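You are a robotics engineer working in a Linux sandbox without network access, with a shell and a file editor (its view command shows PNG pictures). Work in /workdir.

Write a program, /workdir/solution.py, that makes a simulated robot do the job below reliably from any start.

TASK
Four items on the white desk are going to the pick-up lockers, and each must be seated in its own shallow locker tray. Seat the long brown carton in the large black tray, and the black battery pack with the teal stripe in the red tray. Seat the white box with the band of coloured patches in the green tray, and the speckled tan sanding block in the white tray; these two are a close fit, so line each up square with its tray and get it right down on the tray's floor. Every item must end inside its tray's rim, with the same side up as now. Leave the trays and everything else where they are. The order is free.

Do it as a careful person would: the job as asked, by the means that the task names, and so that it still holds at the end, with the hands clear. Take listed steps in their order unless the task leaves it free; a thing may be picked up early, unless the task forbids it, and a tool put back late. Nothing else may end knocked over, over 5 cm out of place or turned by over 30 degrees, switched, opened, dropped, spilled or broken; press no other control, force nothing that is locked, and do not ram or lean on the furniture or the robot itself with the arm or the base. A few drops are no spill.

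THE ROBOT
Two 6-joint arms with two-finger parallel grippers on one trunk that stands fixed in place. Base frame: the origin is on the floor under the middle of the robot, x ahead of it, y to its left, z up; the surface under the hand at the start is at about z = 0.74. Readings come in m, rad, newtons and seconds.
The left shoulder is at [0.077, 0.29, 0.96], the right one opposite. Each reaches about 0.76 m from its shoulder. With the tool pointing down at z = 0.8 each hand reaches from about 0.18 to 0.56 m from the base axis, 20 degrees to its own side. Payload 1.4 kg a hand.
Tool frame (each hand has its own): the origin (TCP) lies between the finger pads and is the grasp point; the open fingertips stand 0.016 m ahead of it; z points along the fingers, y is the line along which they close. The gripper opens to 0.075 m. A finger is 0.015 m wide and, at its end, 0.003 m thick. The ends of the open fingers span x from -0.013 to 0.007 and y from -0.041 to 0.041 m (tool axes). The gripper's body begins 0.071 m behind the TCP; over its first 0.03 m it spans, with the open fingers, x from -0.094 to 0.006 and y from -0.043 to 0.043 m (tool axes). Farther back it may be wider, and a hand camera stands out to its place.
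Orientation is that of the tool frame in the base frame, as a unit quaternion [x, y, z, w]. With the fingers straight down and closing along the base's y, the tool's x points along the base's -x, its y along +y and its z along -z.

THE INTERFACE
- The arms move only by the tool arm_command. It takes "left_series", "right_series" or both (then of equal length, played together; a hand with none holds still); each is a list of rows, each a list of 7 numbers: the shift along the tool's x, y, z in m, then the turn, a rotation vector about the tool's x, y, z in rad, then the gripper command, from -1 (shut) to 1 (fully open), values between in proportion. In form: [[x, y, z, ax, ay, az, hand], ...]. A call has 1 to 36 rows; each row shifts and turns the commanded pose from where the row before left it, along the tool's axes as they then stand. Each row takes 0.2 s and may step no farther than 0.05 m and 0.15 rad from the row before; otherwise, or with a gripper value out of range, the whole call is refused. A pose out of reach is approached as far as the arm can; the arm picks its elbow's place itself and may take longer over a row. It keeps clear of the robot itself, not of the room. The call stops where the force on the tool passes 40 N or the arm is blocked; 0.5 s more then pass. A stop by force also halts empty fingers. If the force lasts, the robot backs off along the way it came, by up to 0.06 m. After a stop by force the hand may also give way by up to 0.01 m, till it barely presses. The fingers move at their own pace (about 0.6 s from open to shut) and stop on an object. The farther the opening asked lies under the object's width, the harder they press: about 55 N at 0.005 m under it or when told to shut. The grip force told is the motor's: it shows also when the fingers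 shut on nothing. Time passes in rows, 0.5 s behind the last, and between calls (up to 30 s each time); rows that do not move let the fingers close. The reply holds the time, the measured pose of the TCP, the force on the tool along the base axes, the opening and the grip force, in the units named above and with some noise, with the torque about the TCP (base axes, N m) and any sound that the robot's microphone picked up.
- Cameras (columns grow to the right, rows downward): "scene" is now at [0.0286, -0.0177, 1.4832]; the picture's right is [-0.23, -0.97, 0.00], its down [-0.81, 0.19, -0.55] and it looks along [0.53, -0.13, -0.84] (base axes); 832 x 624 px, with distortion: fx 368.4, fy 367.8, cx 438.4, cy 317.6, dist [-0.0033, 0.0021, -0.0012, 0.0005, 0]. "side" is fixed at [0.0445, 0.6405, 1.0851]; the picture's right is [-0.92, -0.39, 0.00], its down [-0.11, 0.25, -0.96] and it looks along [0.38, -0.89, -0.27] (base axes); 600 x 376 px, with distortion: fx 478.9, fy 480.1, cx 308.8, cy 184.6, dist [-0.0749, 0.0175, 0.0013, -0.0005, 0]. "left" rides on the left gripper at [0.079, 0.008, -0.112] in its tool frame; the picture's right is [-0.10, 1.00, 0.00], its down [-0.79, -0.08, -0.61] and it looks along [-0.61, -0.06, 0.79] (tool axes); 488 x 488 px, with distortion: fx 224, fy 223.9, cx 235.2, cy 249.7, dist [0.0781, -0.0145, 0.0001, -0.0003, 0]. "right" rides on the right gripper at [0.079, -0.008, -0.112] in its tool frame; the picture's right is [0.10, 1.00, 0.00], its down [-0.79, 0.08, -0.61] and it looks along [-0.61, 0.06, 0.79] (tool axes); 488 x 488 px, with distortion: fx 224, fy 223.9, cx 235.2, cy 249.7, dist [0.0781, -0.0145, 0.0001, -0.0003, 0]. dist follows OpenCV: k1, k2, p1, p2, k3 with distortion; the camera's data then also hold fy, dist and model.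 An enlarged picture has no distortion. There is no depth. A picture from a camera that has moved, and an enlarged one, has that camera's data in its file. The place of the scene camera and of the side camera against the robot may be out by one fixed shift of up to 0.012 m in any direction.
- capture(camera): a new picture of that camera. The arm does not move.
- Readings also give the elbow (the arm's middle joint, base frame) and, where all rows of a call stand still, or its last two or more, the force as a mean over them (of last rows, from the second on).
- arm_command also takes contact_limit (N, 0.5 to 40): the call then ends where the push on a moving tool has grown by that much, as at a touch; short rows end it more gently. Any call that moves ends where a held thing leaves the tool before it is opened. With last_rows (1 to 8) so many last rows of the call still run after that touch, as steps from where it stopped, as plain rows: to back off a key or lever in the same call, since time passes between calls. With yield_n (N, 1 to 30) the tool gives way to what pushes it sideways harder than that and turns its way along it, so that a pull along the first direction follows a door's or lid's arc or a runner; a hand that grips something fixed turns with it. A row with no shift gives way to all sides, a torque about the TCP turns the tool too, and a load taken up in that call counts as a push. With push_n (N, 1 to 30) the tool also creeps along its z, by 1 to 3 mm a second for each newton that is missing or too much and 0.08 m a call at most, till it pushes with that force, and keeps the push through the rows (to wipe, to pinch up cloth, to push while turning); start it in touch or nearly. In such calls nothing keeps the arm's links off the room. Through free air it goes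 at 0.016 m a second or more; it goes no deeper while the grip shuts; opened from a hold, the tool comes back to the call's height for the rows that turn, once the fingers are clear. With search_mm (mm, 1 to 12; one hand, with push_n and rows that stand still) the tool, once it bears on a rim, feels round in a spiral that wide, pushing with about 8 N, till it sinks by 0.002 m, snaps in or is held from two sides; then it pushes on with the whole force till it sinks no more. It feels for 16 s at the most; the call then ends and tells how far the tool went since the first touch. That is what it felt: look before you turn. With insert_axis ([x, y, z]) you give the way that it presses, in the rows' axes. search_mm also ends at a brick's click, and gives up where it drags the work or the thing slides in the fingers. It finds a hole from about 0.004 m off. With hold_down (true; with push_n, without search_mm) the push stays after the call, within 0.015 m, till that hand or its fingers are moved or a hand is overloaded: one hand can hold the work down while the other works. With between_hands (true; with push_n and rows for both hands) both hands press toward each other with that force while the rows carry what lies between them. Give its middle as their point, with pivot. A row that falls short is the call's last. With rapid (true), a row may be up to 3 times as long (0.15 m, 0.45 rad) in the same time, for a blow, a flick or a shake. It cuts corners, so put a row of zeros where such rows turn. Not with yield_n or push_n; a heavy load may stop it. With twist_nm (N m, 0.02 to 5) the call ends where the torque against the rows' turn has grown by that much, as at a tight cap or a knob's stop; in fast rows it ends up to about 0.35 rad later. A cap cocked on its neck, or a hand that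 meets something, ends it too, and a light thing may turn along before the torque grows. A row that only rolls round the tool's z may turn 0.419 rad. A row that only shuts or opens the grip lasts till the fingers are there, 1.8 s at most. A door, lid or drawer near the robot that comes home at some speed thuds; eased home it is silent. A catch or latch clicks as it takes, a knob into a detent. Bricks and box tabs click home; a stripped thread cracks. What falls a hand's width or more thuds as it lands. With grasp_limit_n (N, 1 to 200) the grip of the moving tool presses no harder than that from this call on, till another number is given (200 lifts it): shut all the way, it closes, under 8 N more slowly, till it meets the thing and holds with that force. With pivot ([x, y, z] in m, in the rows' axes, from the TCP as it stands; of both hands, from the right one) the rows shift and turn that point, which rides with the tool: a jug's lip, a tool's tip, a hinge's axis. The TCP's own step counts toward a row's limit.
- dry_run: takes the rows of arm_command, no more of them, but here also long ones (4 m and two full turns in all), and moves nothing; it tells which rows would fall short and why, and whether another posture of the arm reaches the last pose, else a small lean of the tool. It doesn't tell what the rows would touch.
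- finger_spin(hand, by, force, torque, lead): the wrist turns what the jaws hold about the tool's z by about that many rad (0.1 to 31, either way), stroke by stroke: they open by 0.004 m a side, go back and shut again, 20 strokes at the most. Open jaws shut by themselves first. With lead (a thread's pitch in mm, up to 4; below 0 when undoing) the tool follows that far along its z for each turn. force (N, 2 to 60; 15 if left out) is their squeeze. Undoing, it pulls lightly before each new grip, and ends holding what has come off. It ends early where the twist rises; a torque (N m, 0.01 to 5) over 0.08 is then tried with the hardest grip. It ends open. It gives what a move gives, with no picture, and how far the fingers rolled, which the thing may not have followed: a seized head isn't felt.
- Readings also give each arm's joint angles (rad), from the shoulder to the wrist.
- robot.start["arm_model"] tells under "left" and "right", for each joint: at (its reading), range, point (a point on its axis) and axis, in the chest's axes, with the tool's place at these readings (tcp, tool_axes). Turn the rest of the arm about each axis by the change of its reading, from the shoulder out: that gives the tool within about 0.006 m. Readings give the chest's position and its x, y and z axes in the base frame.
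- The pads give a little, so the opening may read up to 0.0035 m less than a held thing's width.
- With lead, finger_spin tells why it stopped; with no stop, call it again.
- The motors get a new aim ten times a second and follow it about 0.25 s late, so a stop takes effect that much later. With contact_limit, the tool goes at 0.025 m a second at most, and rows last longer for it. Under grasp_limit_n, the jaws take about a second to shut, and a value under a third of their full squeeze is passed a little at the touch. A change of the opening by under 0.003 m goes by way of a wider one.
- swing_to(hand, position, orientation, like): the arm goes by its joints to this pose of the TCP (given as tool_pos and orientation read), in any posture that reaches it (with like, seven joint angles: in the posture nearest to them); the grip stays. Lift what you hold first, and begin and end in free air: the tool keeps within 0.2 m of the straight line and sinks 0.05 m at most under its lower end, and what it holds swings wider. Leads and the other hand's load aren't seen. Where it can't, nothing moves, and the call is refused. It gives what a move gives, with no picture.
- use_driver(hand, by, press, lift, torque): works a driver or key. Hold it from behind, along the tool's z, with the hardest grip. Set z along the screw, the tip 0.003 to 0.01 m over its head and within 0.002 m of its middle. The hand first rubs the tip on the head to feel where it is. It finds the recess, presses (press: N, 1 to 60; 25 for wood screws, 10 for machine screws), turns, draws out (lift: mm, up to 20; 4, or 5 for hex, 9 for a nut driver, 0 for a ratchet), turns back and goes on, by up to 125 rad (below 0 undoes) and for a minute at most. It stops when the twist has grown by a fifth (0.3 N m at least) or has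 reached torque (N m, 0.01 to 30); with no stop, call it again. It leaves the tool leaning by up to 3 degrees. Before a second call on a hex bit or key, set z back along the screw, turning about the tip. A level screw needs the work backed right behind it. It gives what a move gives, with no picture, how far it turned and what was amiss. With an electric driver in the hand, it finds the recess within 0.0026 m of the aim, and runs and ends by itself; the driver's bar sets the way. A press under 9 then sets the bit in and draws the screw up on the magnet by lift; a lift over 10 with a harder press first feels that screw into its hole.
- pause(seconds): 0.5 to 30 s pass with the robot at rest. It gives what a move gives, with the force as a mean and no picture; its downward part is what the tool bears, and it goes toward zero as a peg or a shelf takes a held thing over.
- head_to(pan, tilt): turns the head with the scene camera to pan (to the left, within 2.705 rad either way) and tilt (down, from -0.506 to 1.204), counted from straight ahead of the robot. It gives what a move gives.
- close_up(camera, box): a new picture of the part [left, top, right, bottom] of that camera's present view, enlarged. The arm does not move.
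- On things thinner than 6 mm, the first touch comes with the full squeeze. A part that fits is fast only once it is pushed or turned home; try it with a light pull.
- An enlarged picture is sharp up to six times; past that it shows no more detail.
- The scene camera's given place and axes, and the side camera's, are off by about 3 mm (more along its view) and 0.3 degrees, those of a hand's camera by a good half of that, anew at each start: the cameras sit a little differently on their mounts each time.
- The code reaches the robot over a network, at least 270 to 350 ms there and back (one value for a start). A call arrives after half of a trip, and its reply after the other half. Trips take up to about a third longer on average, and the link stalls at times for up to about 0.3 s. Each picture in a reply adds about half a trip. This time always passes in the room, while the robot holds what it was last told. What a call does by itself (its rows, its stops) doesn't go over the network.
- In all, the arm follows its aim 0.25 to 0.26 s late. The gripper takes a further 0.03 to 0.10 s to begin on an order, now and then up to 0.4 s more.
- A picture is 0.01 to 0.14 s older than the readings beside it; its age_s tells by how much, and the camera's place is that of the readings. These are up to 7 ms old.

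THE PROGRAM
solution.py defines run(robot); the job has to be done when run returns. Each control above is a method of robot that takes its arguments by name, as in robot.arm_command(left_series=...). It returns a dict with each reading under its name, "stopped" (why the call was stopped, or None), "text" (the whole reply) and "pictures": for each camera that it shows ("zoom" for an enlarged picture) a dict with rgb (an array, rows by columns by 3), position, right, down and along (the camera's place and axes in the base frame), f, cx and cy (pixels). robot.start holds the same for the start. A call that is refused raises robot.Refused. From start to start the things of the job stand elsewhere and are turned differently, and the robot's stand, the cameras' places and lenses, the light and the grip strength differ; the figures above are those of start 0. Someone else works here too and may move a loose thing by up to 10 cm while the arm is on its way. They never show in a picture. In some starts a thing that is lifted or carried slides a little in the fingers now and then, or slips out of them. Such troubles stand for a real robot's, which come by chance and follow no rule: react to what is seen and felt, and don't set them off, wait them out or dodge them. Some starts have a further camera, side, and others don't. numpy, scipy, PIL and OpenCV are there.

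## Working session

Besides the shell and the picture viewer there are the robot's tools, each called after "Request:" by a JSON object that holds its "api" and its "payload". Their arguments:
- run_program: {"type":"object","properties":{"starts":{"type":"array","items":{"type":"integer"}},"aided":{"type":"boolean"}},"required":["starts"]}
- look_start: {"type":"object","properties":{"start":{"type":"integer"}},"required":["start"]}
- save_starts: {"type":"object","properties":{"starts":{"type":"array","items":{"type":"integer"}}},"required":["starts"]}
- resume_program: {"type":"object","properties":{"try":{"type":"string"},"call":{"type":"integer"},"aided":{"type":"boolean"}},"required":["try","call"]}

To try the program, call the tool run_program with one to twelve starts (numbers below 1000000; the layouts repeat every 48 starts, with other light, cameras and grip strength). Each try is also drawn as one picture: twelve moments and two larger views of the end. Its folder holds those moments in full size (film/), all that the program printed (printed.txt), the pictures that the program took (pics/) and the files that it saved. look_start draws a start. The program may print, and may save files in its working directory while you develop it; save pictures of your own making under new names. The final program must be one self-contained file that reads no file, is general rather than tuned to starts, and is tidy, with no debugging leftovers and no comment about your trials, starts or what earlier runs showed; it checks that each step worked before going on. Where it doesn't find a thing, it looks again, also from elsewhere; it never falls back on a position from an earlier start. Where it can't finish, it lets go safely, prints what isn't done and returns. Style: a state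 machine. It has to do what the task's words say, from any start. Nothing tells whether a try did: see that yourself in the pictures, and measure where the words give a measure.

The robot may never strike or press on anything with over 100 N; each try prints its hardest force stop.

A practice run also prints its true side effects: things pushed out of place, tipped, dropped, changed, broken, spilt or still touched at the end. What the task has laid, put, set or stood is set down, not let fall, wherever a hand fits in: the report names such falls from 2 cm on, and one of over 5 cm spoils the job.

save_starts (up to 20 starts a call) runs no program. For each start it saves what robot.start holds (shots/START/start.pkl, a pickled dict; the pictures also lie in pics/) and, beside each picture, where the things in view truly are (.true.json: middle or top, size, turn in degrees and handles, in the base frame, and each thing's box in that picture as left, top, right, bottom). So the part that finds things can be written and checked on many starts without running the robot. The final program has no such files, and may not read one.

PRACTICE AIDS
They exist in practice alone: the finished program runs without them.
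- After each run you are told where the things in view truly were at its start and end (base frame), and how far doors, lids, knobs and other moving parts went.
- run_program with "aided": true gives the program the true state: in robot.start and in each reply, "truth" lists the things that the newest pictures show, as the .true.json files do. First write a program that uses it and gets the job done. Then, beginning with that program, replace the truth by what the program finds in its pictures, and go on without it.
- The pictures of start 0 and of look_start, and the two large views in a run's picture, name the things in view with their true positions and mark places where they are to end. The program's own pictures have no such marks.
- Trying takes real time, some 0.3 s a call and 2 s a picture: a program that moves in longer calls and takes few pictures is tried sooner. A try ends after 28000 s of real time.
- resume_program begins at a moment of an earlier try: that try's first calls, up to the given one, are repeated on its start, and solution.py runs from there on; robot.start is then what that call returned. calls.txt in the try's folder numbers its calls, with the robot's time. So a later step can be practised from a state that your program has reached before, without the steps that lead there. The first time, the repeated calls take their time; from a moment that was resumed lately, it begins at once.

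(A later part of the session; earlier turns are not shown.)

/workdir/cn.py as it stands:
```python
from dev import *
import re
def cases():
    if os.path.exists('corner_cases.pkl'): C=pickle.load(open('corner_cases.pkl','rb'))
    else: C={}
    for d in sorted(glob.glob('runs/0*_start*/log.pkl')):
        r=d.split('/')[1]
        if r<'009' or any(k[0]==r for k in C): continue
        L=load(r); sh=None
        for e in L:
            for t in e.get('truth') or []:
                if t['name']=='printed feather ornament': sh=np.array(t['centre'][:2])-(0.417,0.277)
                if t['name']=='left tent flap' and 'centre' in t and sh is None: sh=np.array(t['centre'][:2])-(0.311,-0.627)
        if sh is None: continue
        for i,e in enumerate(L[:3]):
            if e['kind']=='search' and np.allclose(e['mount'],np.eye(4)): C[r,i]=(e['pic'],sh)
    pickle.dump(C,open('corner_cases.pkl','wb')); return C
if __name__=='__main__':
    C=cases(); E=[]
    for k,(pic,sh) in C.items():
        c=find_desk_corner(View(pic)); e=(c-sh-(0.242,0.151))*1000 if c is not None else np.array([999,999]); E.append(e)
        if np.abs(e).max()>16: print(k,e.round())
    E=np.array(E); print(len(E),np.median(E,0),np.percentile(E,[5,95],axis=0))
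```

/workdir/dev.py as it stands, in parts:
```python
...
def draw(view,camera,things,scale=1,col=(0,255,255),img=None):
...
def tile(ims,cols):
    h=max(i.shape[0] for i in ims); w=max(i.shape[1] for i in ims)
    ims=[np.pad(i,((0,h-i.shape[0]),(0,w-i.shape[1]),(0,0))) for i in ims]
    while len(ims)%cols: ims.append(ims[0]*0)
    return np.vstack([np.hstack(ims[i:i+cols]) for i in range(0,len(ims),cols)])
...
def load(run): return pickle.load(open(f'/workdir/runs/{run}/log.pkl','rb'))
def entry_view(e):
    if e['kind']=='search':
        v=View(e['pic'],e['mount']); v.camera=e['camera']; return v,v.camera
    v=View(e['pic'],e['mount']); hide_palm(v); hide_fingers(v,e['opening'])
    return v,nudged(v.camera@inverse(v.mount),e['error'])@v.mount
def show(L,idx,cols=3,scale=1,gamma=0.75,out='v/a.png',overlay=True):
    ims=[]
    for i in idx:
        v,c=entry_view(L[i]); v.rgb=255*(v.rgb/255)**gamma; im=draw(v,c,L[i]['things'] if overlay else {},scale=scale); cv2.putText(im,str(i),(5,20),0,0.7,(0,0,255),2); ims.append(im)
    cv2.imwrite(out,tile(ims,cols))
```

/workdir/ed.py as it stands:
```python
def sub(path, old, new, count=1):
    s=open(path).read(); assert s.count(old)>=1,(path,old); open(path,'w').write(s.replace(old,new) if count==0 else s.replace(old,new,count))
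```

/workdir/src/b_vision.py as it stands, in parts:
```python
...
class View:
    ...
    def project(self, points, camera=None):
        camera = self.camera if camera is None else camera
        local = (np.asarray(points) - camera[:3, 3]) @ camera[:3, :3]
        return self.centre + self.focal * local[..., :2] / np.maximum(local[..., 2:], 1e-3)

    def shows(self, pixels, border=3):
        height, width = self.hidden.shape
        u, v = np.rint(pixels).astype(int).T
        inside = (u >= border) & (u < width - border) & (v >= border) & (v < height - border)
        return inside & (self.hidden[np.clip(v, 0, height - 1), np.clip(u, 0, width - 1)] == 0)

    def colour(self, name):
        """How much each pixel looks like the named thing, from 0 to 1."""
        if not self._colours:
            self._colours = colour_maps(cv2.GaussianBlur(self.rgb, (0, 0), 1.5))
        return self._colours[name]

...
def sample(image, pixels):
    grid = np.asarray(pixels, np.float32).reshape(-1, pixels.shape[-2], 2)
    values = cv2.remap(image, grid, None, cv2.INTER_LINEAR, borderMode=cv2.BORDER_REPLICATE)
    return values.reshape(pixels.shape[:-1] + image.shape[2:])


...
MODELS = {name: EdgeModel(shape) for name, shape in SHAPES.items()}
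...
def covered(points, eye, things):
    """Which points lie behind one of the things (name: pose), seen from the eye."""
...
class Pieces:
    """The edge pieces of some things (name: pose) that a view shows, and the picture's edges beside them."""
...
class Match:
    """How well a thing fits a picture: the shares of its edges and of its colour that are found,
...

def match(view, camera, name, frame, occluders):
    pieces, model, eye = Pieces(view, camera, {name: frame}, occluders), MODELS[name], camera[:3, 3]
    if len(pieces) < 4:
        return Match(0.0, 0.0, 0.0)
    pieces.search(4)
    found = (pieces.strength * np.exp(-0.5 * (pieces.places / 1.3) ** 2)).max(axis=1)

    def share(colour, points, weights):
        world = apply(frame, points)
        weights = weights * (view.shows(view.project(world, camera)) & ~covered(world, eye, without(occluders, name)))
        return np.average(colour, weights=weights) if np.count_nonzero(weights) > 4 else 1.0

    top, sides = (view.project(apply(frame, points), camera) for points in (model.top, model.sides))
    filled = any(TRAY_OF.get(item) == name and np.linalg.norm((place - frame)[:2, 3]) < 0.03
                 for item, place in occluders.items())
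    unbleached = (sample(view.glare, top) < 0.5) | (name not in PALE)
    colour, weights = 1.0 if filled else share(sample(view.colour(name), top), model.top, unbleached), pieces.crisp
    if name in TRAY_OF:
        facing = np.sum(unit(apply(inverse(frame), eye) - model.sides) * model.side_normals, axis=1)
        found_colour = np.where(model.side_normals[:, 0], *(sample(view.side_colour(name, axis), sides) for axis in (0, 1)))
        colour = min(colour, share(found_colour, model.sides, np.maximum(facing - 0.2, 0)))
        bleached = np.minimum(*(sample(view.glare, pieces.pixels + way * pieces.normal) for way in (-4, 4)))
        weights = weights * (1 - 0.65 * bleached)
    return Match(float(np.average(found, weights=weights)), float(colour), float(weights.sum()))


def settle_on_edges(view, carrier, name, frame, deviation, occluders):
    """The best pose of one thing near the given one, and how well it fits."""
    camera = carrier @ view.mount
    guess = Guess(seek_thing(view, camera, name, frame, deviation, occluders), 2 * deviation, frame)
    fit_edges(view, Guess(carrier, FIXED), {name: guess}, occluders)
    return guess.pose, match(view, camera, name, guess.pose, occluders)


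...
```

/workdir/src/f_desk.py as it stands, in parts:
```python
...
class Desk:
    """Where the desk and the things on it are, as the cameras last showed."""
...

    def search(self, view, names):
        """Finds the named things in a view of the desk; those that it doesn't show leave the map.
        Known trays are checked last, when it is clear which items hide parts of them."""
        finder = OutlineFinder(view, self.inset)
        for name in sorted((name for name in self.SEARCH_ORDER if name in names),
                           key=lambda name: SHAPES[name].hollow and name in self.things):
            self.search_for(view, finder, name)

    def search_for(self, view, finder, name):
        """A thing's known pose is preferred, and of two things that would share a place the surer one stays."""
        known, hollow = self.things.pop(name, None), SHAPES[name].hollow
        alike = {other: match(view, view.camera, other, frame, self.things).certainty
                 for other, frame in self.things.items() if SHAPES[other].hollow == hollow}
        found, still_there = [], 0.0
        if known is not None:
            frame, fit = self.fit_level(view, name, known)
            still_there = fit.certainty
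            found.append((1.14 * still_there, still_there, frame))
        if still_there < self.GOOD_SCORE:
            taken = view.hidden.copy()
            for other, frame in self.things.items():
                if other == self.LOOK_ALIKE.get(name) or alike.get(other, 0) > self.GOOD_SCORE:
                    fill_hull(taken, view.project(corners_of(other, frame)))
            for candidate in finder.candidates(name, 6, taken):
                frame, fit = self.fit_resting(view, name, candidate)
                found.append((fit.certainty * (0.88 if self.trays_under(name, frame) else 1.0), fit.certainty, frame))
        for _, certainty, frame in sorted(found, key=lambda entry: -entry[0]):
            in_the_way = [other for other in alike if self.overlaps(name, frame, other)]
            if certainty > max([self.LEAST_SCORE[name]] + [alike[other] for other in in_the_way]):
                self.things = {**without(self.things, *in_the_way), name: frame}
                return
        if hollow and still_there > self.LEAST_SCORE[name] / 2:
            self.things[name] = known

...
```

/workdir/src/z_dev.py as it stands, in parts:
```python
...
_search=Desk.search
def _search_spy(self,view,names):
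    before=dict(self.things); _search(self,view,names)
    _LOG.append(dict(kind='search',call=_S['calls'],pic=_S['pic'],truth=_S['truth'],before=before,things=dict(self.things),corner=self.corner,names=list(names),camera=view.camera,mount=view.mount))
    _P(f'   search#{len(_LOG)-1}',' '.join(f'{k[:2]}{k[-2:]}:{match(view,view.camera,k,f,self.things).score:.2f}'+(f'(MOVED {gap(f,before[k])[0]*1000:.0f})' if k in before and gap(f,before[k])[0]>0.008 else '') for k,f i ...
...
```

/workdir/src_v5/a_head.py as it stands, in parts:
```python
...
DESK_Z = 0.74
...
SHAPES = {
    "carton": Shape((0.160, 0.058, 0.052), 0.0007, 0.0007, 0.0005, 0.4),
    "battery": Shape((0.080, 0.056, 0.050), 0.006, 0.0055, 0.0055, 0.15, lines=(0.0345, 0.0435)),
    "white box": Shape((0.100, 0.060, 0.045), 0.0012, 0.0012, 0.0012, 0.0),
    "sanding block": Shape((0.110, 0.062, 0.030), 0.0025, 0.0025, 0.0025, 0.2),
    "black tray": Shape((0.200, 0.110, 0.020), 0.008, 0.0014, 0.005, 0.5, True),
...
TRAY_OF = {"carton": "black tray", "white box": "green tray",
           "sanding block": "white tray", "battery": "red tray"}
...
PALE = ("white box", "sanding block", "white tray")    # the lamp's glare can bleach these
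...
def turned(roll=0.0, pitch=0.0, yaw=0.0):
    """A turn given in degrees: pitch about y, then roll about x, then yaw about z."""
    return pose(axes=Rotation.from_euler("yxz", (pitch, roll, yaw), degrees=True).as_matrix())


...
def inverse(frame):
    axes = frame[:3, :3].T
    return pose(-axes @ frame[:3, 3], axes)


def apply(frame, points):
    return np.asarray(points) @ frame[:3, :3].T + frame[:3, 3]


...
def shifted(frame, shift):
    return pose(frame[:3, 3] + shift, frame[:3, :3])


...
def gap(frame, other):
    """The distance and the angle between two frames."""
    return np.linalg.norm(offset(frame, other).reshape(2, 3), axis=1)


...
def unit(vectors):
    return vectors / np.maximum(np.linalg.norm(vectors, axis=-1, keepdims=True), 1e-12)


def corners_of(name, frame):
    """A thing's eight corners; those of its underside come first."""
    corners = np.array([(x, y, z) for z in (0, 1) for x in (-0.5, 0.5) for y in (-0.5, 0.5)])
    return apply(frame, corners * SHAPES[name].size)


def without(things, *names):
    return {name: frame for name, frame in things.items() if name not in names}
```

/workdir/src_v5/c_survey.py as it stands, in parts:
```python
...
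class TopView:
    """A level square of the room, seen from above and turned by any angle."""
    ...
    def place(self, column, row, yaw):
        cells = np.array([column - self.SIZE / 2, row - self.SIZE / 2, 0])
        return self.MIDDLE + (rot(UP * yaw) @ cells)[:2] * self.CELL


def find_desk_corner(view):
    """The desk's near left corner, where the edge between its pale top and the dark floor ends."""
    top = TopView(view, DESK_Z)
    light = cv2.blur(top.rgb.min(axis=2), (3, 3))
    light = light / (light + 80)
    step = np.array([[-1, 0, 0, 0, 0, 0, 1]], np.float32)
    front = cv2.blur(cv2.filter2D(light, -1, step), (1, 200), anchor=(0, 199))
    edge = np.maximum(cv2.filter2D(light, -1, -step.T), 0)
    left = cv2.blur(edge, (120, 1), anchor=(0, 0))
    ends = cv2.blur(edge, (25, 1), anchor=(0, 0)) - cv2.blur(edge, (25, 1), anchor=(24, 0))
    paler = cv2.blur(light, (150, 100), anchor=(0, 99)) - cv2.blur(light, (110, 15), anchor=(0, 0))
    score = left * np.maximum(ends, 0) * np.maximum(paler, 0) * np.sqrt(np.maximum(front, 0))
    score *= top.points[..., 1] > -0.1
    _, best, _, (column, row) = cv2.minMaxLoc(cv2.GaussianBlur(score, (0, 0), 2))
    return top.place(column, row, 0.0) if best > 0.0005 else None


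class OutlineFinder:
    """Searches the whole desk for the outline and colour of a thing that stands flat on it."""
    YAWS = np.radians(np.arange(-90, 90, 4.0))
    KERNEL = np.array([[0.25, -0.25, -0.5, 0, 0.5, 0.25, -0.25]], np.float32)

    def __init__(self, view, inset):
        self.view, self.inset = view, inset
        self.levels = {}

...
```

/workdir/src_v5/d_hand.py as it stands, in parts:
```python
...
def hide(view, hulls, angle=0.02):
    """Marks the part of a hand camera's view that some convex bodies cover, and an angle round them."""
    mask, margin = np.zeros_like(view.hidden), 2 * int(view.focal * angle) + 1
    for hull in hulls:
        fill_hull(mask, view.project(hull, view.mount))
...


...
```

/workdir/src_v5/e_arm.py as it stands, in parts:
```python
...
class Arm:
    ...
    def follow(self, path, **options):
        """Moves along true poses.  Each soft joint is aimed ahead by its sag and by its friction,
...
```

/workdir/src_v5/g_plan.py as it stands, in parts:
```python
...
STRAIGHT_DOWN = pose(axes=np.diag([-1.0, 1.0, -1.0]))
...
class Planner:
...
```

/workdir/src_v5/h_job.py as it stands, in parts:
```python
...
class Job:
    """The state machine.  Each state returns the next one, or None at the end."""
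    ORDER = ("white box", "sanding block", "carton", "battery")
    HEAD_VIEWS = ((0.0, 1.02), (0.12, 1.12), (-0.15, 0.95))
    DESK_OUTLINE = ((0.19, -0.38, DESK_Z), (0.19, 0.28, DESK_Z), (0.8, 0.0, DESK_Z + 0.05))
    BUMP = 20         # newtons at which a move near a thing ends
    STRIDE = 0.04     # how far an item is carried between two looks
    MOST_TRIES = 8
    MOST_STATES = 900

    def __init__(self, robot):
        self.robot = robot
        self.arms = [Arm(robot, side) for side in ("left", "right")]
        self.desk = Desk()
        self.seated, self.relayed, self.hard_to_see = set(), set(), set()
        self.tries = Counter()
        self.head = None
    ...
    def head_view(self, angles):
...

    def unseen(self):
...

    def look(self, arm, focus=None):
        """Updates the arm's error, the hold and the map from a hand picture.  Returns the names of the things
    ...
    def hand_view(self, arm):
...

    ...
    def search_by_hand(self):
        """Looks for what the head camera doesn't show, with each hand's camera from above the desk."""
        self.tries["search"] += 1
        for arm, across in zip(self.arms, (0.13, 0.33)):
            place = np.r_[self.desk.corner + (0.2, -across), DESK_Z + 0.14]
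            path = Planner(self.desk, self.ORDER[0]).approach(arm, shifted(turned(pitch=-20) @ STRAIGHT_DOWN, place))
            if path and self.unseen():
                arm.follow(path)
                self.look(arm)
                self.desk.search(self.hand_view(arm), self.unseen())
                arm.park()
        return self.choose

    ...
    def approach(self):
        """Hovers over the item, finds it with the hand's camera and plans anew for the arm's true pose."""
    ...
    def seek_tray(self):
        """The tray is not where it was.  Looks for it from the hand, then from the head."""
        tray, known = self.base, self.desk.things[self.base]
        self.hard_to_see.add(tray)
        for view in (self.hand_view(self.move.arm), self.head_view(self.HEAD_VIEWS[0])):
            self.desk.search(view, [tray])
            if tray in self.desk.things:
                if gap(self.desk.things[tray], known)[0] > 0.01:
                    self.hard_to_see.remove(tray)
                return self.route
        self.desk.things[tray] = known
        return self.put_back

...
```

```bash
cd /workdir && export OMP_NUM_THREADS=1 OPENBLAS_NUM_THREADS=1; python - <<'E'
s=open('src/c_survey.py').read()
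a=s.index('def find_desk_corner'); b=s.index('class OutlineFinder')
s=s[:a]+'''def find_desk_corner(view):
    """The desk's near left corner, where two long edges between its pale top and the dark floor meet."""
    top = TopView(view, DESK_Z)
    light = cv2.blur(top.rgb.min(axis=2), (3, 3))
    light = light / (light + 80)
    step = np.array([[-1, 0, 0, 0, 0, 0, 1]], np.float32)
    front_edge = cv2.blur(cv2.filter2D(light, -1, step), (1, 165), anchor=(0, 164))
    left_edge = cv2.blur(cv2.filter2D(light, -1, -step.T), (150, 1), anchor=(0, 0))
    inside = cv2.blur(light, (150, 120), anchor=(0, 119))
    before, beside = cv2.blur(light, (20, 120), anchor=(19, 119)), cv2.blur(light, (110, 15), anchor=(0, 0))
    score = np.prod(np.maximum([front_edge, left_edge, inside - before, inside - beside], 0), axis=0)
    _, best, _, (column, row) = cv2.minMaxLoc(cv2.GaussianBlur(score * (top.points[..., 1] > -0.1), (0, 0), 2))
    return top.place(column, row, 0.0) if best > 0.0008 else None


'''+s[b:]
open('src/c_survey.py','w').write(s)
E
python cn.py; grep -n -A45 "^\[2[01][0-9] .*approach battery" runs/016_start20/out.txt | cut -c1-200 | sed -n 1,60p; python - <<'E'
from dev import *
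L=load('016_start20'); show(L,[23,44,45,50,51,52,53,54],4)
E
```

```text
67 [0. 3.] [[-10.   -5. ]
 [ 11.4  10.4]]
185:[210 t=365] approach battery
186-        mv 31 [ 424.3  282.8 -219.6] miss [ 2.2 -8.6  6.8]mm [ 0.5 -0.7  0.2]d sag [-1.5 -0.5  0.2 -0.   1.7 -1.1] F [-5.4, -1.0, 1.1]
187-   look#44 q=0.49 err [-6.1  2.9  2.6]mm [ 1.6  1.2 -0.4]d bary:0.30/67 sack:0.68/55 whay:0.23/82
188-      lag [ 2.8 -0.2 -4.1] F [-5.4, -1.0, 1.1] w 0.0749
189-        mv 1 [-1.1  8.5 -6.5] miss [ 1.8 -3.4  1.2]mm [ 0.5 -0.6  0.5]d sag [-0.5  0.8 -1.4 -0.   1.1 -0.5] F [-4.4, -2.0, 1.2]
190-   plan battery right lean 55 along -15 z 40 skew 16 spare 8 cost 23.8 
191-[216 t=383] descend battery
192-        mv 5 [  3.3   5.9 -27.8] miss [2.6 0.7 4.1]mm [ 0.2 -0.5  0.2]d sag [ 0.   1.  -1.8  0.1  0.3  0.3] F [-4.2, -3.2, 1.2]
193-        mv 1 [-2.6 -0.7 -4.1] miss [1.2 0.7 0. ]mm [ 0.1 -0.6  0. ]d sag [ 0.1  1.  -0.1 -1.   0.1  0.5] F [1.0, 0.6, 0.2]
194-   look#45 q=0.51 err [-5.1 -0.3  3.6]mm [ 1.6  0.7 -0.8]d bary:0.27/69 sack:0.73/53 whay:0.29/82 MISSING {'battery'}
195-      lag [-0.5  2.6 -2.9] F [1.0, 0.6, 0.2] w 0.0749
196-[222 t=390] withdraw battery
197-        mv 3 [-4.  -2.  23.4] miss [ -2.4  -1.4 -15.6]mm [-0.4  1.4 -0.1]d sag [ 0.1  1.  -0.3 -0.4  0.1  0.6] F [5.4, 0.9, -1.1]
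198-        mv 2 [ 2.4  1.4 15.6] miss [0.8 0.9 4.3]mm [ 0.1 -0.  -0.1]d sag [ 0.1 -0.6 -0.  -0.4  0.1  0.6] F [3.8, 1.1, -1.7]
199-[230 t=400] survey 
200-        mv 33 [-428.1 -284.8  213.6] miss [-0.7 -0.2 -0.6]mm [ 0.  -1.4 -0.8]d sag [ 0.1 -0.9  1.4 -1.1  0.1  0.5] F [0.4, -1.6, 1.8]
201-   search#46 caon:0.73 bary:0.76 sack:0.62 whox:0.81 gray:0.59 reay:0.68 blay:0.49 whay:0.23
202-   seated ['carton', 'white box'] unseen [] hard {'battery', 'white tray'}
203-[233 t=409] choose 
204-   plan battery right lean 55 along -15 z 40 skew 16 spare 7 cost 24.1 
205-[233 t=409] approach battery
206-        mv 32 [ 422.3  284.9 -213.6] miss [-0.3 -1.4  5.7]mm [ 0.1 -0.1 -0. ]d sag [-0.6 -0.6  1.  -0.2  0.6 -0. ] F [-2.3, -0.7, 1.6]
207-   look#47 q=0.49 err [-7.1  2.3  3.7]mm [ 1.4  1.1 -0.7]d bary:0.33/58 sack:0.68/53 whay:0.24/80
208-      lag [ 0.2 -0.9 -8.5] F [-2.3, -0.7, 1.6] w 0.0749
209-        mv 1 [ 3.2 -1.4 -6.5] miss [ 0.7 -2.4 -3.3]mm [-0.1  0.6  0.1]d sag [-0.4  0.1  0.8 -0.6  0.6 -0. ] F [-5.4, -1.7, 0.2]
210-   plan battery right lean 55 along -15 z 40 skew 16 spare 7 cost 24.5 
211-[239 t=427] descend battery
212-        mv 5 [  5.    5.2 -23.4] miss [-2.8 -2.7 -9.6]mm [-0.2  0.7 -0.1]d sag [-0.3  0.   2.5 -2.4  0.5  0.2] F [-6.5, -2.3, 0.3]
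213-        mv 2 [2.8 2.7 9.6] miss [ 1.9  0.2 -2.2]mm [ 0.2 -0.2  0. ]d sag [-0.2  0.5 -0.2 -1.5  0.4  0.3] F [-0.5, 0.2, -0.4]
214-   look#48 q=0.51 err [-7.3 -1.8  3.9]mm [ 1.7  0.5 -0.9]d bary:0.28/69 sack:0.73/54 whay:0.28/80
215-      lag [ 0.3  1.2 -4.1] F [-0.5, 0.2, -0.4] w 0.0749
216-        mv 1 [-2.2  2.9  3.1] miss [ 0.4 -1.8 -7.4]mm [-0.  -0.  -0.2]d sag [-0.1  0.5  0.2 -1.4  0.2  0.3] F [-3.0, -1.4, -0.6]
217-        mv 2 [-0.4  1.8  7.4] miss [ 0.6  0.5 -0.9]mm [-0.1  0.1 -0. ]d sag [ 0.   0.6 -1.7  0.4  0.2  0.3] F [3.7, 0.8, -0.5]
218-        mv 8 [  0.3  -0.1 -47.4] miss [-2.4  0.3 -4.2]mm [-0.3  0.6 -0. ]d sag [ 0.   0.6 -0.4 -0.1  0.2  0.3] F [-3.9, -1.8, 1.0]
219-        mv 1 [ 2.4 -0.3  4.2] miss [ 1.7 -0.2 -2.2]mm [-0.  -0.1  0. ]d sag [ 0.   0.6 -0.4 -0.2  0.2  0.3] F [-0.2, -0.4, -0.4]
220-   look#49 q=0.50 err [-9.5 -0.1  2.6]mm [ 2.3  0.5 -1.2]d bary:0.60/37 sack:0.74/21 reay:0.08/18 whay:0.51/80
221-      lag [0.6 0.6 2.7] F [-0.2, -0.4, -0.4] w 0.0749
222-        mv 1 [-0.3 -1.1  2.7] miss [-1.2 -0.5 -3.9]mm [0.1 0.2 0.2]d sag [ 0.  -0.2  1.3 -1.1  0.2  0.3] F [4.0, 1.8, -1.2]
223-        mv 1 [1.2 0.5 3.9] miss [-1.7 -0.9 -4.3]mm [-0.5  0.6 -0. ]d sag [ 0.  -0.2  0.8 -0.4 -0.1  0.3] F [2.7, 0.7, -1.4]
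224-        mv 1 [1.7 0.9 4.3] miss [-0.3 -0.8 -0.6]mm [-0.2 -0.  -0.3]d sag [ 0.  -0.7  0.8 -0.8 -0.1  0.3] F [2.6, -0.3, -1.5]
225-[261 t=457] grasp battery
226-   width 0.0612 43.3
227-[263 t=460] lift battery
228-        mv 3 [-4.9 -2.4 22. ] miss [ -4.7  -2.6 -19.8]mm [-0.9  1.6 -0.3]d sag [ 0.  -0.7  1.2 -2.1 -0.   0.3] F [3.9, 1.6, -6.0]
229-        mv 3 [ 4.7  2.6 19.8] miss [-4.6 -3.8 -8.4]mm [-1.2  1.5 -0.3]d sag [ 0.  -2.1  1.1 -2.1  0.5  0.3] F [0.9, 1.1, -5.7]
230-   look#50 q=0.51 err [-9.6 -2.9 -0.4]mm [ 2.9  0.7 -1.6]d sack:0.72/46 reay:0.09/23 whay:0.55/80
```

View /workdir/v/a.png

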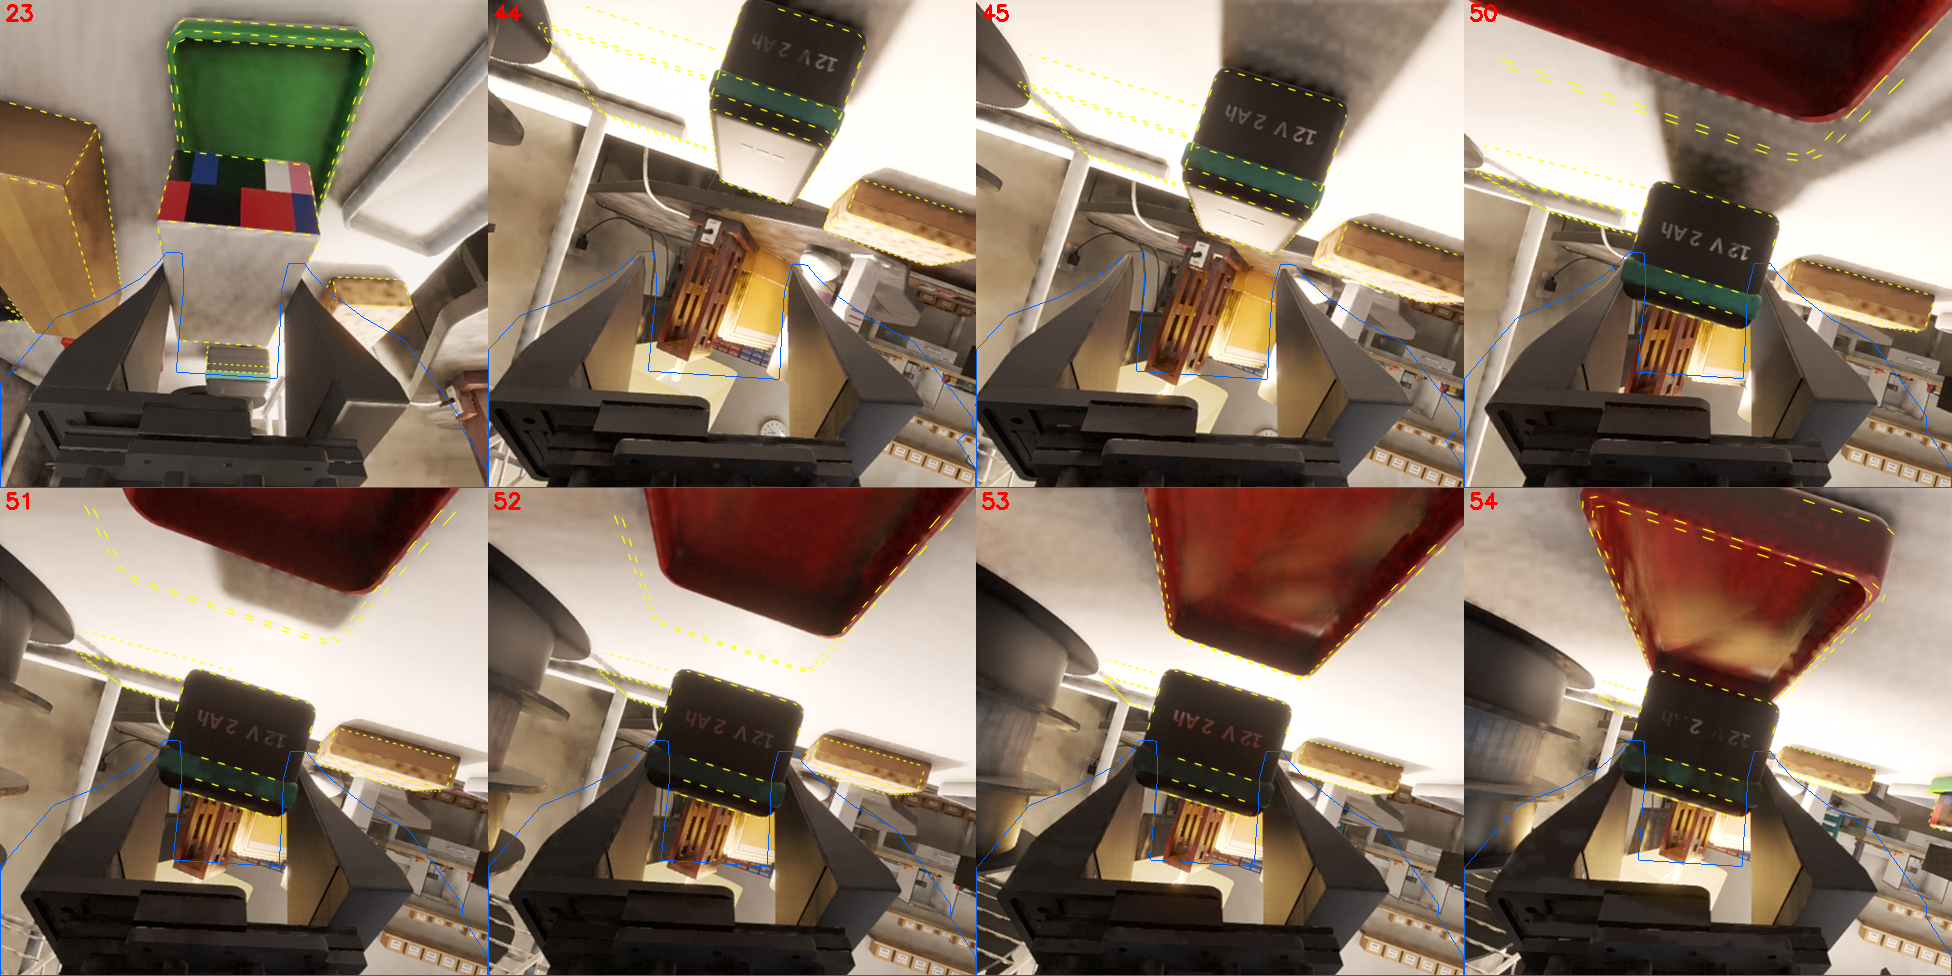

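```bash
cd /workdir && export OMP_NUM_THREADS=1 OPENBLAS_NUM_THREADS=1; grep -n -B32 -A16 "STOPPED" runs/016_start21/out.txt | cut -c1-330; sed -n 258,266p runs/016_start21/calls.txt | cut -c1-300
```

```text
209-      lag [6.7 2.9 9.4] F [1.1, -0.3, -1.4] w 0.0572 hold [-13.7   0.3  35.2] d [-0. -0.  0.]mm [-0.1 -0.  -0. ]d | in tray [-0.7 -3.6 29.4] yaw -0.6 h [25.5 25.7 25.2 25.4] true-mine [-1.1  0.5  0.6]
210-        mv 1 [1.  3.5 1.5] miss [-1.9 -1.1 -1.5]mm [-0.1  0.1 -0.1]d sag [ 0.1 -0.1 -0.6 -1.  -0.6 -0.1] F [-2.1, -2.0, -1.5]
211-        mv 1 [1.9 1.1 1.5] miss [1.6 1.3 1.8]mm [ 0.2 -0.4  0. ]d sag [ 0.1 -0.1 -1.1 -0.7 -0.6 -0.1] F [-3.1, -1.7, -1.5]
212-        mv 1 [-1.6 -1.3 -1.8] miss [-0.1  0.3 -0.1]mm [-0.1  0.3  0. ]d sag [ 0.1 -0.1 -1.1 -0.4 -0.6 -0.2] F [-3.0, -0.6, 0.5]
213-   look#48 q=0.65 err [  7.4  -5.9 -15. ]mm [-1.   5.6  0.8]d reay:0.72/84 blay:0.58/38
214-      lag [6.2 1.7 5. ] F [-3.0, -0.6, 0.5] w 0.0572 hold [-13.7   0.3  35.2] d [ 0.   0.1 -0. ]mm [0.  0.  0.1]d | in tray [-0.1  0.3 31.1] yaw 0.1 h [27.6 27.4 26.9 26.7] true-mine [-1.1  0.5 -0.1]
215-[235 t=334] lower carton
216-        mv 8 [ -0.1  -0.4 -28.2] miss [2.9 1.6 0.9]mm [-0.2  0.   0.1]d sag [ 0.1 -0.1 -1.1 -0.4 -0.6 -0.2] F [-0.6, -0.9, 1.5]
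217-   look#49 q=0.66 err [  6.8  -5.7 -14.5]mm [-1.5  5.2  1. ]d reay:0.77/66 blay:0.60/58
218-      lag [ 2.7 -0.6  0.8] F [-0.6, -0.9, 1.5] w 0.0572 hold [-13.7   0.2  35.1] d [-0.  -0.1 -0.1]mm [-0.1  0.1 -0.1]d | in tray [3.  2.2 4.7] yaw 0.4 h [ 0.2 -0.3  1.7  1.1] true-mine [-1.  -0.2 -0.7]
219-[238 t=338] release carton
220-        mv 8 [ 0.  0. 75.] miss [ 0.4 -1.6 -0.9]mm [-0.1  0.2 -0. ]d sag [0. 0. 0. 0. 0. 0.] F [0.5, 0.1, -3.0]
221-[243 t=346] inspect carton
222-   look#50 q=0.63 err [  8.8  -4.7 -15.3]mm [-1.3  5.8  1.2]d caon:0.73/62 reay:0.68/103 blay:0.53/79
223-      lag [2.5 2.6 7.8] F [-0.4, -0.2, -2.2] w 0.0749 | in tray [3.4 2.1 3.7] yaw 0.2 h [ 0.3  0.4 -1.  -1. ] true-mine [-1.8  0.2  0.3]
224-[246 t=349] survey 
225-        mv 22 [-277.3 -139.2  196.4] miss [-2.8  0.6 -0.2]mm [-0.1 -0.1  0.7]d sag [ 0.  -0.  -0.1  0.   0.   0. ] F [0.1, -0.5, 0.7]
226-   search#51 caon:0.63 bary:0.74 sack:0.53 whox:0.71 gray:0.56 reay:0.64 blay:0.47 whay:0.69
227-   seated ['carton', 'sanding block', 'white box'] unseen [] hard set()
228-[249 t=356] choose 
229-   plan battery right lean 50 along -23 z 41 skew 10 spare 8 cost 14.9 
230-[249 t=356] approach battery
231-        mv 37 [ 383.   415.9 -193.3] miss [-0.1  3.8  4.3]mm [ 0.6 -0.5 -0. ]d sag [ 0.  -0.  -0.1  0.   0.   0.2] F [-9.9, -9.7, -0.2]
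232-   look#52 q=0.60 err [  4.4 -13.6 -17.4]mm [-3.2  4.9  1.5]d bary:0.65/55 reay:0.60/57
233-      lag [-0.2 -1.4 -7.7] F [-9.9, -9.7, -0.2] w 0.0749
234-        mv 2 [17.9  9.1 -2.9] miss [-1.9 -0.3 -3.4]mm [-0.1  0.6 -0.3]d sag [ 0.  -0.  -0.1  0.   0.   0.2] F [-3.2, -1.6, 0.5]
235-   plan battery right lean 55 along -15 z 40 skew 16 spare 13 cost 18.2 
236-[256 t=376] descend battery
237-        mv 5 [  1.9   0.3 -27.8] miss [1.3 0.2 4.7]mm [ 0.4 -0.2 -0.1]d sag [-0.1 -0.  -0.1 -0.3  0.1 -0.3] F [-0.2, 0.9, 2.2]
238-        mv 1 [-1.3 -0.2 -4.7] miss [-1.8 -1.8 -8.5]mm [-0.8  0.4  0.4]d sag [-0.1  0.2  0.1 -0.4  0.1 -0.5] F [-0.3, -0.9, 1.5]
239-   look#53 q=0.56 err [  4.4  -8.8 -20.6]mm [-3.6  4.6  1.4]d bary:0.60/68 reay:0.57/39
240-      lag [ 1.  -0.4 -4. ] F [-0.3, -0.9, 1.5] w 0.0749
241:   STOPPED 263 stopped in row 3 (right hand): the force on the tool changed by as much as was asked; the commanded pose now lies on the row's line, as far along as the tool got t: 385.8
242-left_tool_pos: [0.2223, 0.3, 1.0701]
243-left_orientation: [0.0, 0.918, 0.0, 0.397]
244-left_wrist_force: [-0.4, -0.2, -0.5]
245-left_ft_torque: [0.0, -0.03, 0.02]
246-left_grip_width: 0.0749
247-left_grip_force: 0.1
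248-left_joint angles: [0.002, -0.913, 0.0, 2.11, 1.129, 1.573, 0.0]
249-left_elbow: [-0.129, 0.2999, 
250-[263 t=386] recover battery
251-[264 t=387] withdraw battery
252-        mv 4 [ 0.  0. 37.] miss [-0.1  0.6 -6.8]mm [-0.1  0.1 -0. ]d sag [-0.1  0.2 -0.2 -0.4  0.1 -0.2] F [-0.5, -1.2, -1.7]
253-[270 t=395] survey 
254-        mv 36 [-396.4 -423.6  200.2] miss [-4.5  1.   0.9]mm [-0.5 -0.7  0.8]d sag [-0.1 -0.5 -0.2 -0.   0.1 -0.2] F [-1.2, 1.2, 1.1]
255-   search#54 caon:0.63 bary:0.74 sack:0.53 whox:0.72 gray:0.56 reay:0.64 blay:0.47 whay:0.70
256-   seated ['carton', 'sanding block', 'white box'] unseen [] hard set()
257-[273 t=404] choose 
258 379.1 s pause
259 380.5 s arm_command
260 381.8 s pause
261 383.2 s pause
262 383.5 s close_up
263 385.8 s arm_command
264 387.1 s pause
265 388.2 s arm_command
266 389.5 s pause
```

```bash
cd /workdir && export OMP_NUM_THREADS=1 OPENBLAS_NUM_THREADS=1; python - <<'E'
from ed import sub
s=open('src/b_vision.py').read()
a=s.index('def match(view'); b=s.index('def settle_on_edges')
s=s[:a]+'''def colour_share(view, camera, name, frame, occluders):
    """The share of a thing that shows its colour.  An item is judged by its sides as well as by its top,
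    which is left out where the lamp bleaches it or, at a flat angle, is mirrored in it."""
    model, eye = MODELS[name], apply(inverse(frame), camera[:3, 3])
    top, sides = (view.project(apply(frame, points), camera) for points in (model.top, model.sides))

    def share(colour, points, weights):
        world = apply(frame, points)
        weights = weights * view.shows(view.project(world, camera))
        weights = weights * ~covered(world, camera[:3, 3], without(occluders, name))
        return float(np.average(colour, weights=weights)) if np.count_nonzero(weights) > 4 else 1.0

    top_colour, unbleached = sample(view.colour(name), top), (sample(view.glare, top) < 0.5) | (name not in PALE)
    if SHAPES[name].hollow:
        filled = any(TRAY_OF.get(item) == name and gap(place, frame)[0] < 0.03 for item, place in occluders.items())
        return 1.0 if filled else share(top_colour, model.top, unbleached)
    side_colour = np.where(model.side_normals[:, 0], *(sample(view.side_colour(name, axis), sides) for axis in (0, 1)))
    facing = np.sum(unit(eye - model.sides) * model.side_normals, axis=1)
    return min(share(top_colour, model.top, unbleached & (unit(eye - model.top)[:, 2] > 0.62)),
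               share(side_colour, model.sides, np.maximum(facing - 0.2, 0)))


def match(view, camera, name, frame, occluders):
    pieces = Pieces(view, camera, {name: frame}, occluders)
    if len(pieces) < 4:
        return Match(0.0, 0.0, 0.0)
    pieces.search(4)
    found, weights = (pieces.strength * np.exp(-0.5 * (pieces.places / 1.3) ** 2)).max(axis=1), pieces.crisp
    if name in TRAY_OF:
        bleached = np.minimum(*(sample(view.glare, pieces.pixels + way * pieces.normal) for way in (-4, 4)))
        weights = weights * (1 - 0.65 * bleached)
    return Match(float(np.average(found, weights=weights)), colour_share(view, camera, name, frame, occluders),
                 float(weights.sum()))


'''+s[b:]
s=s.replace('gap(place, frame)[0] < 0.03 for item, place in occluders.items())','np.linalg.norm((place - frame)[:2, 3]) < 0.03\n                     for item, place in occluders.items())')
open('src/b_vision.py','w').write(s)

sub('src/f_desk.py','''    def search(self, view, names):
        """Finds the named things in a view of the desk; those that it doesn't show leave the map.
''','''    def search(self, view, names, strictness=1.0):
        """Finds the named things in a view of the desk; those that it doesn't show leave the map.
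''')
sub('src/f_desk.py','self.search_for(view, finder, name)','self.search_for(view, finder, name, strictness * self.LEAST_SCORE[name])')
sub('src/f_desk.py','''    def search_for(self, view, finder, name):
        """A thing's known pose is preferred, and of two things that would share a place the surer one stays."""''','''    def search_for(self, view, finder, name, least):
        """A thing's known pose is preferred, and of two things that would share a place the surer one stays.
        A known tray that fits poorly stays while an unseen item may be lying on it."""''')
sub('src/f_desk.py','max([self.LEAST_SCORE[name]] + [alike','max([least] + [alike')
sub('src/f_desk.py','if hollow and still_there > self.LEAST_SCORE[name] / 2:','if hollow and still_there > least / 2 and not set(TRAY_OF) <= set(self.things):')
sub('src/h_job.py','''        for arm, across in zip(self.arms, (0.13, 0.33)):
            place = np.r_[self.desk.corner + (0.2, -across), DESK_Z + 0.14]
            path = Planner(self.desk, self.ORDER[0]).approach(arm, shifted(turned(pitch=-20) @ STRAIGHT_DOWN, place))
            if path and self.unseen():
                arm.follow(path)
                self.look(arm)
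                self.desk.search(self.hand_view(arm), self.unseen())
''','''        for (ahead, lean), (arm, across) in itertools.product(((0.09, 0), (0.2, 20)), zip(self.arms, (0.12, 0.33))):
            place = np.r_[self.desk.corner + (ahead, -across), DESK_Z + 0.14]
            path = Planner(self.desk, self.ORDER[0]).approach(arm, shifted(turned(pitch=-lean) @ STRAIGHT_DOWN, place))
            if path and self.unseen():
                arm.follow(path)
                self.look(arm)
                self.desk.search(self.hand_view(arm), self.unseen(), self.HAND_STRICTNESS)
''')
sub('src/h_job.py','''        for view in (self.hand_view(self.move.arm), self.head_view(self.HEAD_VIEWS[0])):
            self.desk.search(view, [tray])
''','''        for view, strictness in ((self.hand_view(self.move.arm), self.HAND_STRICTNESS),
                                 (self.head_view(self.HEAD_VIEWS[0]), 1.0)):
            self.desk.search(view, [tray], strictness)
''')
sub('src/h_job.py','''    MOST_TRIES = 8
''','''    HAND_STRICTNESS = 1.25    # a hand's camera sees more clutter than the head's, so its finds must fit better
    MOST_TRIES = 8
''')
sub('src/z_dev.py','''def _search_spy(self,view,names):
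    before=dict(self.things); _search(self,view,names)''','''def _search_spy(self,view,names,*a):
    before=dict(self.things); _search(self,view,names,*a)''')
E
cat rl.py | head -40; python sv.py '0*' 1 | grep -E "NONE|BAD|\(c|start2[0-9]"
```

```text
# replay looks offline with the current source: python rl.py run idx...
from dev import *
import sys
class FakeArm:
    pass
def replay(e):
    b=e['before']; J=Job.__new__(Job); J.desk=Desk(); J.desk.corner=e['corner']; J.desk.things=dict(b['things']); J.hard_to_see=set(b['hard']); J.hold=b['hold']
    a=Arm.__new__(Arm); a.side=e['side']; a.error=b['error'].copy(); a.last_seen=b['last_seen']; a.mount=e['mount']
    a.reply={a.side+'_orientation':Rotation.from_matrix(e['reading'][:3,:3]).as_quat(),a.side+'_tool_pos':e['reading'][:3,3],a.side+'_grip_width':e['opening']}
    def picture():
        v=View(e['pic'],a.mount); v.camera=a.tool@a.mount; hide_palm(v); return v
    a.picture=picture; J.move=Move(e['name'],a,None,None,None,0)
    miss=J.look(a,e['focus']); return J,a,miss
if __name__=='__main__':
    np.set_printoptions(precision=1)
    for run in sys.argv[1].split(','):
        L=load(run); idx=[int(x) for x in sys.argv[2:]] or range(len(L)); n=0
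        for i in idx:
            e=L[i]
            if e['kind']!='look': continue
            J,a,m=replay(e); d=a.error-e['error']; c=a.error-e['before']['error']; n+=1
            if len(sys.argv)>2 or np.abs(d[:3]).max()>.0015 or np.abs(d[3:]).max()>.012 or not a.located: print(run,i,e['name'],'held' if e['hold'] is not None else '',a.located,'vs old',d[:3]*1000,np.degrees(d[3:]),'vs before',c[:3]*1000,np.degrees(c[3:]),m)
        print(run,n,'looks')
016_start25/0  caon:0.73 bary:0.70 whox:0.68 sack:0.62 blay:0.58 reay:0.63 gray:0.67 whay:0.61
016_start24/0  caon:0.68 bary:0.74 whox:0.70 sack:0.60 blay:0.50 reay:0.65 gray:0.64 whay:0.66
016_start23/0  caon:0.79 bary:0.72 whox:0.70 sack:0.59 blay:0.46 reay:0.64 gray:0.67 whay:0.61
016_start22/0  caon:0.72 bary:0.77 whox:0.65 sack:0.58 blay:0.52 reay:0.68 gray:0.66 whay:0.74
016_start21/0  caon:0.69 bary:0.71 whox:0.69 sack:0.52 blay:0.54 reay:0.66 gray:0.66 whay:0.60
016_start20/0  caon:0.75 bary:0.75 whox:0.68 sack:0.63 blay:0.50 reay:0.67 gray:0.63 whay:0.69
```

```bash
cd /workdir && export OMP_NUM_THREADS=1 OPENBLAS_NUM_THREADS=1; cat > ms.py <<'E'
# rescore logged looks: which things would count as missing now vs then
from dev import *
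import sys,re
from multiprocessing import Pool
def one(r):
    L=load(r); txt=open(f'runs/{r}/out.txt').read(); out=[]
    old={int(m.group(1)):eval(m.group(2)) for m in re.finditer(r'look#(\d+) .*MISSING (\{.*\})',txt)}
    for i,e in enumerate(L):
        if e['kind']!='look' or (e['hold'] is not None and i not in old and i%2): continue
        v,c=entry_view(e); th=e['things']; held=[e['name']] if e['hold'] is not None else []
        if held: hide(v,[corners_of(e['name'],inverse(e['hold']))],0.006)
        F={n:match(v,c,n,f,th) for n,f in without(th,*held).items()}
        new={n for n,f in F.items() if f.count>(8 if n==e['focus'] else 25) and f.score<0.7*Desk.LEAST_SCORE[n]}-e['before']['hard']
        for n in new|old.get(i,set()):
            f=F[n]; out.append(f'{r}/{i} {n}{"*" if n==e["focus"] else ""} {"old" if n in old.get(i,()) else "---"} {"new" if n in new else "---"} e{f.edges:.2f} c{f.colour:.2f} n{f.count:.0f}')
    return out
if __name__=='__main__':
    runs=[d.split('/')[1] for d in sorted(glob.glob(f'runs/{sys.argv[1]}_start*/log.pkl'))]
    with Pool(2) as p:
        for o in p.imap(one,runs):
            if o: print('\n'.join(o))
E
python ms.py '01[36]'
```

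```text
013_start1/2 white box* old new e0.12 c0.16 n52
013_start1/39 black tray old new e0.20 c1.00 n60
013_start1/40 black tray old new e0.15 c0.87 n67
013_start1/41 black tray old new e0.14 c0.92 n57
013_start1/42 red tray --- new e0.22 c0.57 n33
013_start1/42 black tray* old new e0.06 c0.29 n22
013_start1/46 carton* old new e0.11 c0.40 n61
013_start1/55 white tray old new e0.22 c1.00 n53
013_start1/66 battery* --- new e0.29 c1.00 n42
013_start1/73 sanding block old new e0.17 c0.00 n43
013_start1/75 white tray old new e0.16 c1.00 n60
013_start1/75 sanding block* old new e0.44 c0.00 n43
013_start1/90 red tray --- new e0.29 c1.00 n46
013_start1/95 carton* old new e0.22 c0.50 n69
013_start15/2 white box* old new e0.13 c0.00 n50
013_start15/38 black tray --- new e0.10 c1.00 n54
013_start17/10 green tray* --- new e0.24 c1.00 n43
013_start17/18 white tray --- new e0.24 c1.00 n28
013_start17/62 red tray --- new e0.21 c1.00 n27
013_start18/48 battery* old --- e0.55 c1.00 n55
013_start19/18 sanding block* --- new e0.31 c0.19 n26
013_start19/64 black tray --- new e0.10 c1.00 n38
013_start7/34 carton old new e0.62 c0.00 n28
013_start9/2 white box* old new e0.06 c0.00 n62
016_start20/8 white box* old new e0.15 c0.00 n59
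016_start20/23 battery old new e0.62 c0.02 n32
016_start20/42 white tray old new e0.21 c1.00 n79
016_start20/45 battery* old --- e0.45 c1.00 n69
016_start20/51 red tray old new e0.07 c0.38 n38
016_start20/52 red tray old new e0.09 c0.59 n52
016_start20/54 red tray --- new e0.28 c1.00 n68
016_start20/56 red tray* --- new e0.27 c1.00 n67
016_start20/62 white tray old new e0.19 c1.00 n66
016_start20/92 white tray --- new e0.12 c1.00 n30
016_start25/8 carton old new e0.27 c0.98 n39
016_start25/44 black tray --- new e0.19 c1.00 n53
```

```bash
cd /workdir && export OMP_NUM_THREADS=1 OPENBLAS_NUM_THREADS=1; grep -h "look#38 " runs/013_start15/out.txt; grep -hE "look#(10|18|62) " runs/013_start17/out.txt; grep -hE "look#(18|64) " runs/013_start19/out.txt;  grep -hE "look#44 " runs/016_start25/out.txt; grep -hE "look#(54|56) " runs/016_start20/out.txt; python rl.py 013_start15 38; python rl.py 013_start19 18 64;python rl.py 013_start17 10; python - <<'E'
from dev import *
ims=[]
for r,i in (('013_start15',38),('013_start17',10),('013_start19',18),('013_start19',64),('016_start25',44),('016_start20',56),('013_start17',62),('013_start7',34)):
    e=load(r)[i]; v,c=entry_view(e); v.rgb=255*(v.rgb/255)**.75; im=draw(v,c,e['things']); cv2.putText(im,f'{r}/{i}',(5,20),0,.7,(0,0,255),2); ims.append(im)
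cv2.imwrite('v/a.png',tile(ims,4))
E
```

```text
   look#38 q=0.28 err [ 0.9 -1.   3.3]mm [ 1.8 -2.   0.7]d blay:0.30/55
   look#10 q=0.62 err [ 4.8  5.4 -5.6]mm [ 4.4  1.8 -5. ]d gray:0.61/42 blay:0.62/18 caon:0.63/40 sack:0.64/23 whay:0.64/89
   look#18 q=0.68 err [ 0.5  0.9 -4.1]mm [ 2.   2.4 -5.2]d bary:0.79/27 whay:0.69/28
   look#62 q=0.44 err [  7.5  -2.1 -13.3]mm [ 2.  -1.5 -4.3]d reay:0.41/27 blay:0.32/57 caon:0.62/47 bary:0.56/59
   look#18 q=0.68 err [-10.8   7.2   6.9]mm [-1.2 -1.1  1.7]d reay:0.71/35 caon:0.81/14 bary:0.77/32 sack:0.57/26
   look#64 q=0.26 err [-2.1 -0.4 -0.5]mm [-0.8  2.5 -0.4]d blay:0.29/36
   look#44 q=0.49 err [-2.  -0.8  3.7]mm [-0.2 -1.7 -2.8]d bary:0.80/13 reay:0.57/27 blay:0.37/30
   look#54 q=0.55 err [-5.7  3.3  3. ]mm [ 1.4  0.7 -0.6]d sack:0.37/41 whox:0.75/9 gray:0.68/10 reay:0.41/66 whay:0.50/39
   look#56 q=0.54 err [-5.6  1.6  4.4]mm [ 1.5  0.4 -0.7]d sack:0.69/46 reay:0.40/67 whay:0.44/12
013_start15 38 carton held False vs old [0. 0. 0.] [0. 0. 0.] vs before [0. 0. 0.] [0. 0. 0.] set()
013_start15 1 looks
013_start19 18 sanding block  True vs old [0. 0. 0.] [0. 0. 0.] vs before [-0.6 -0.8 -0.5] [ 0.2  0.2 -0. ] set()
013_start19 64 carton held False vs old [0. 0. 0.] [0. 0. 0.] vs before [0. 0. 0.] [0. 0. 0.] set()
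013_start19 2 looks
013_start17 10 white box held True vs old [0. 0. 0.] [0. 0. 0.] vs before [0.2 0.4 0.6] [0.1 0.3 0.1] set()
013_start17 1 looks
```

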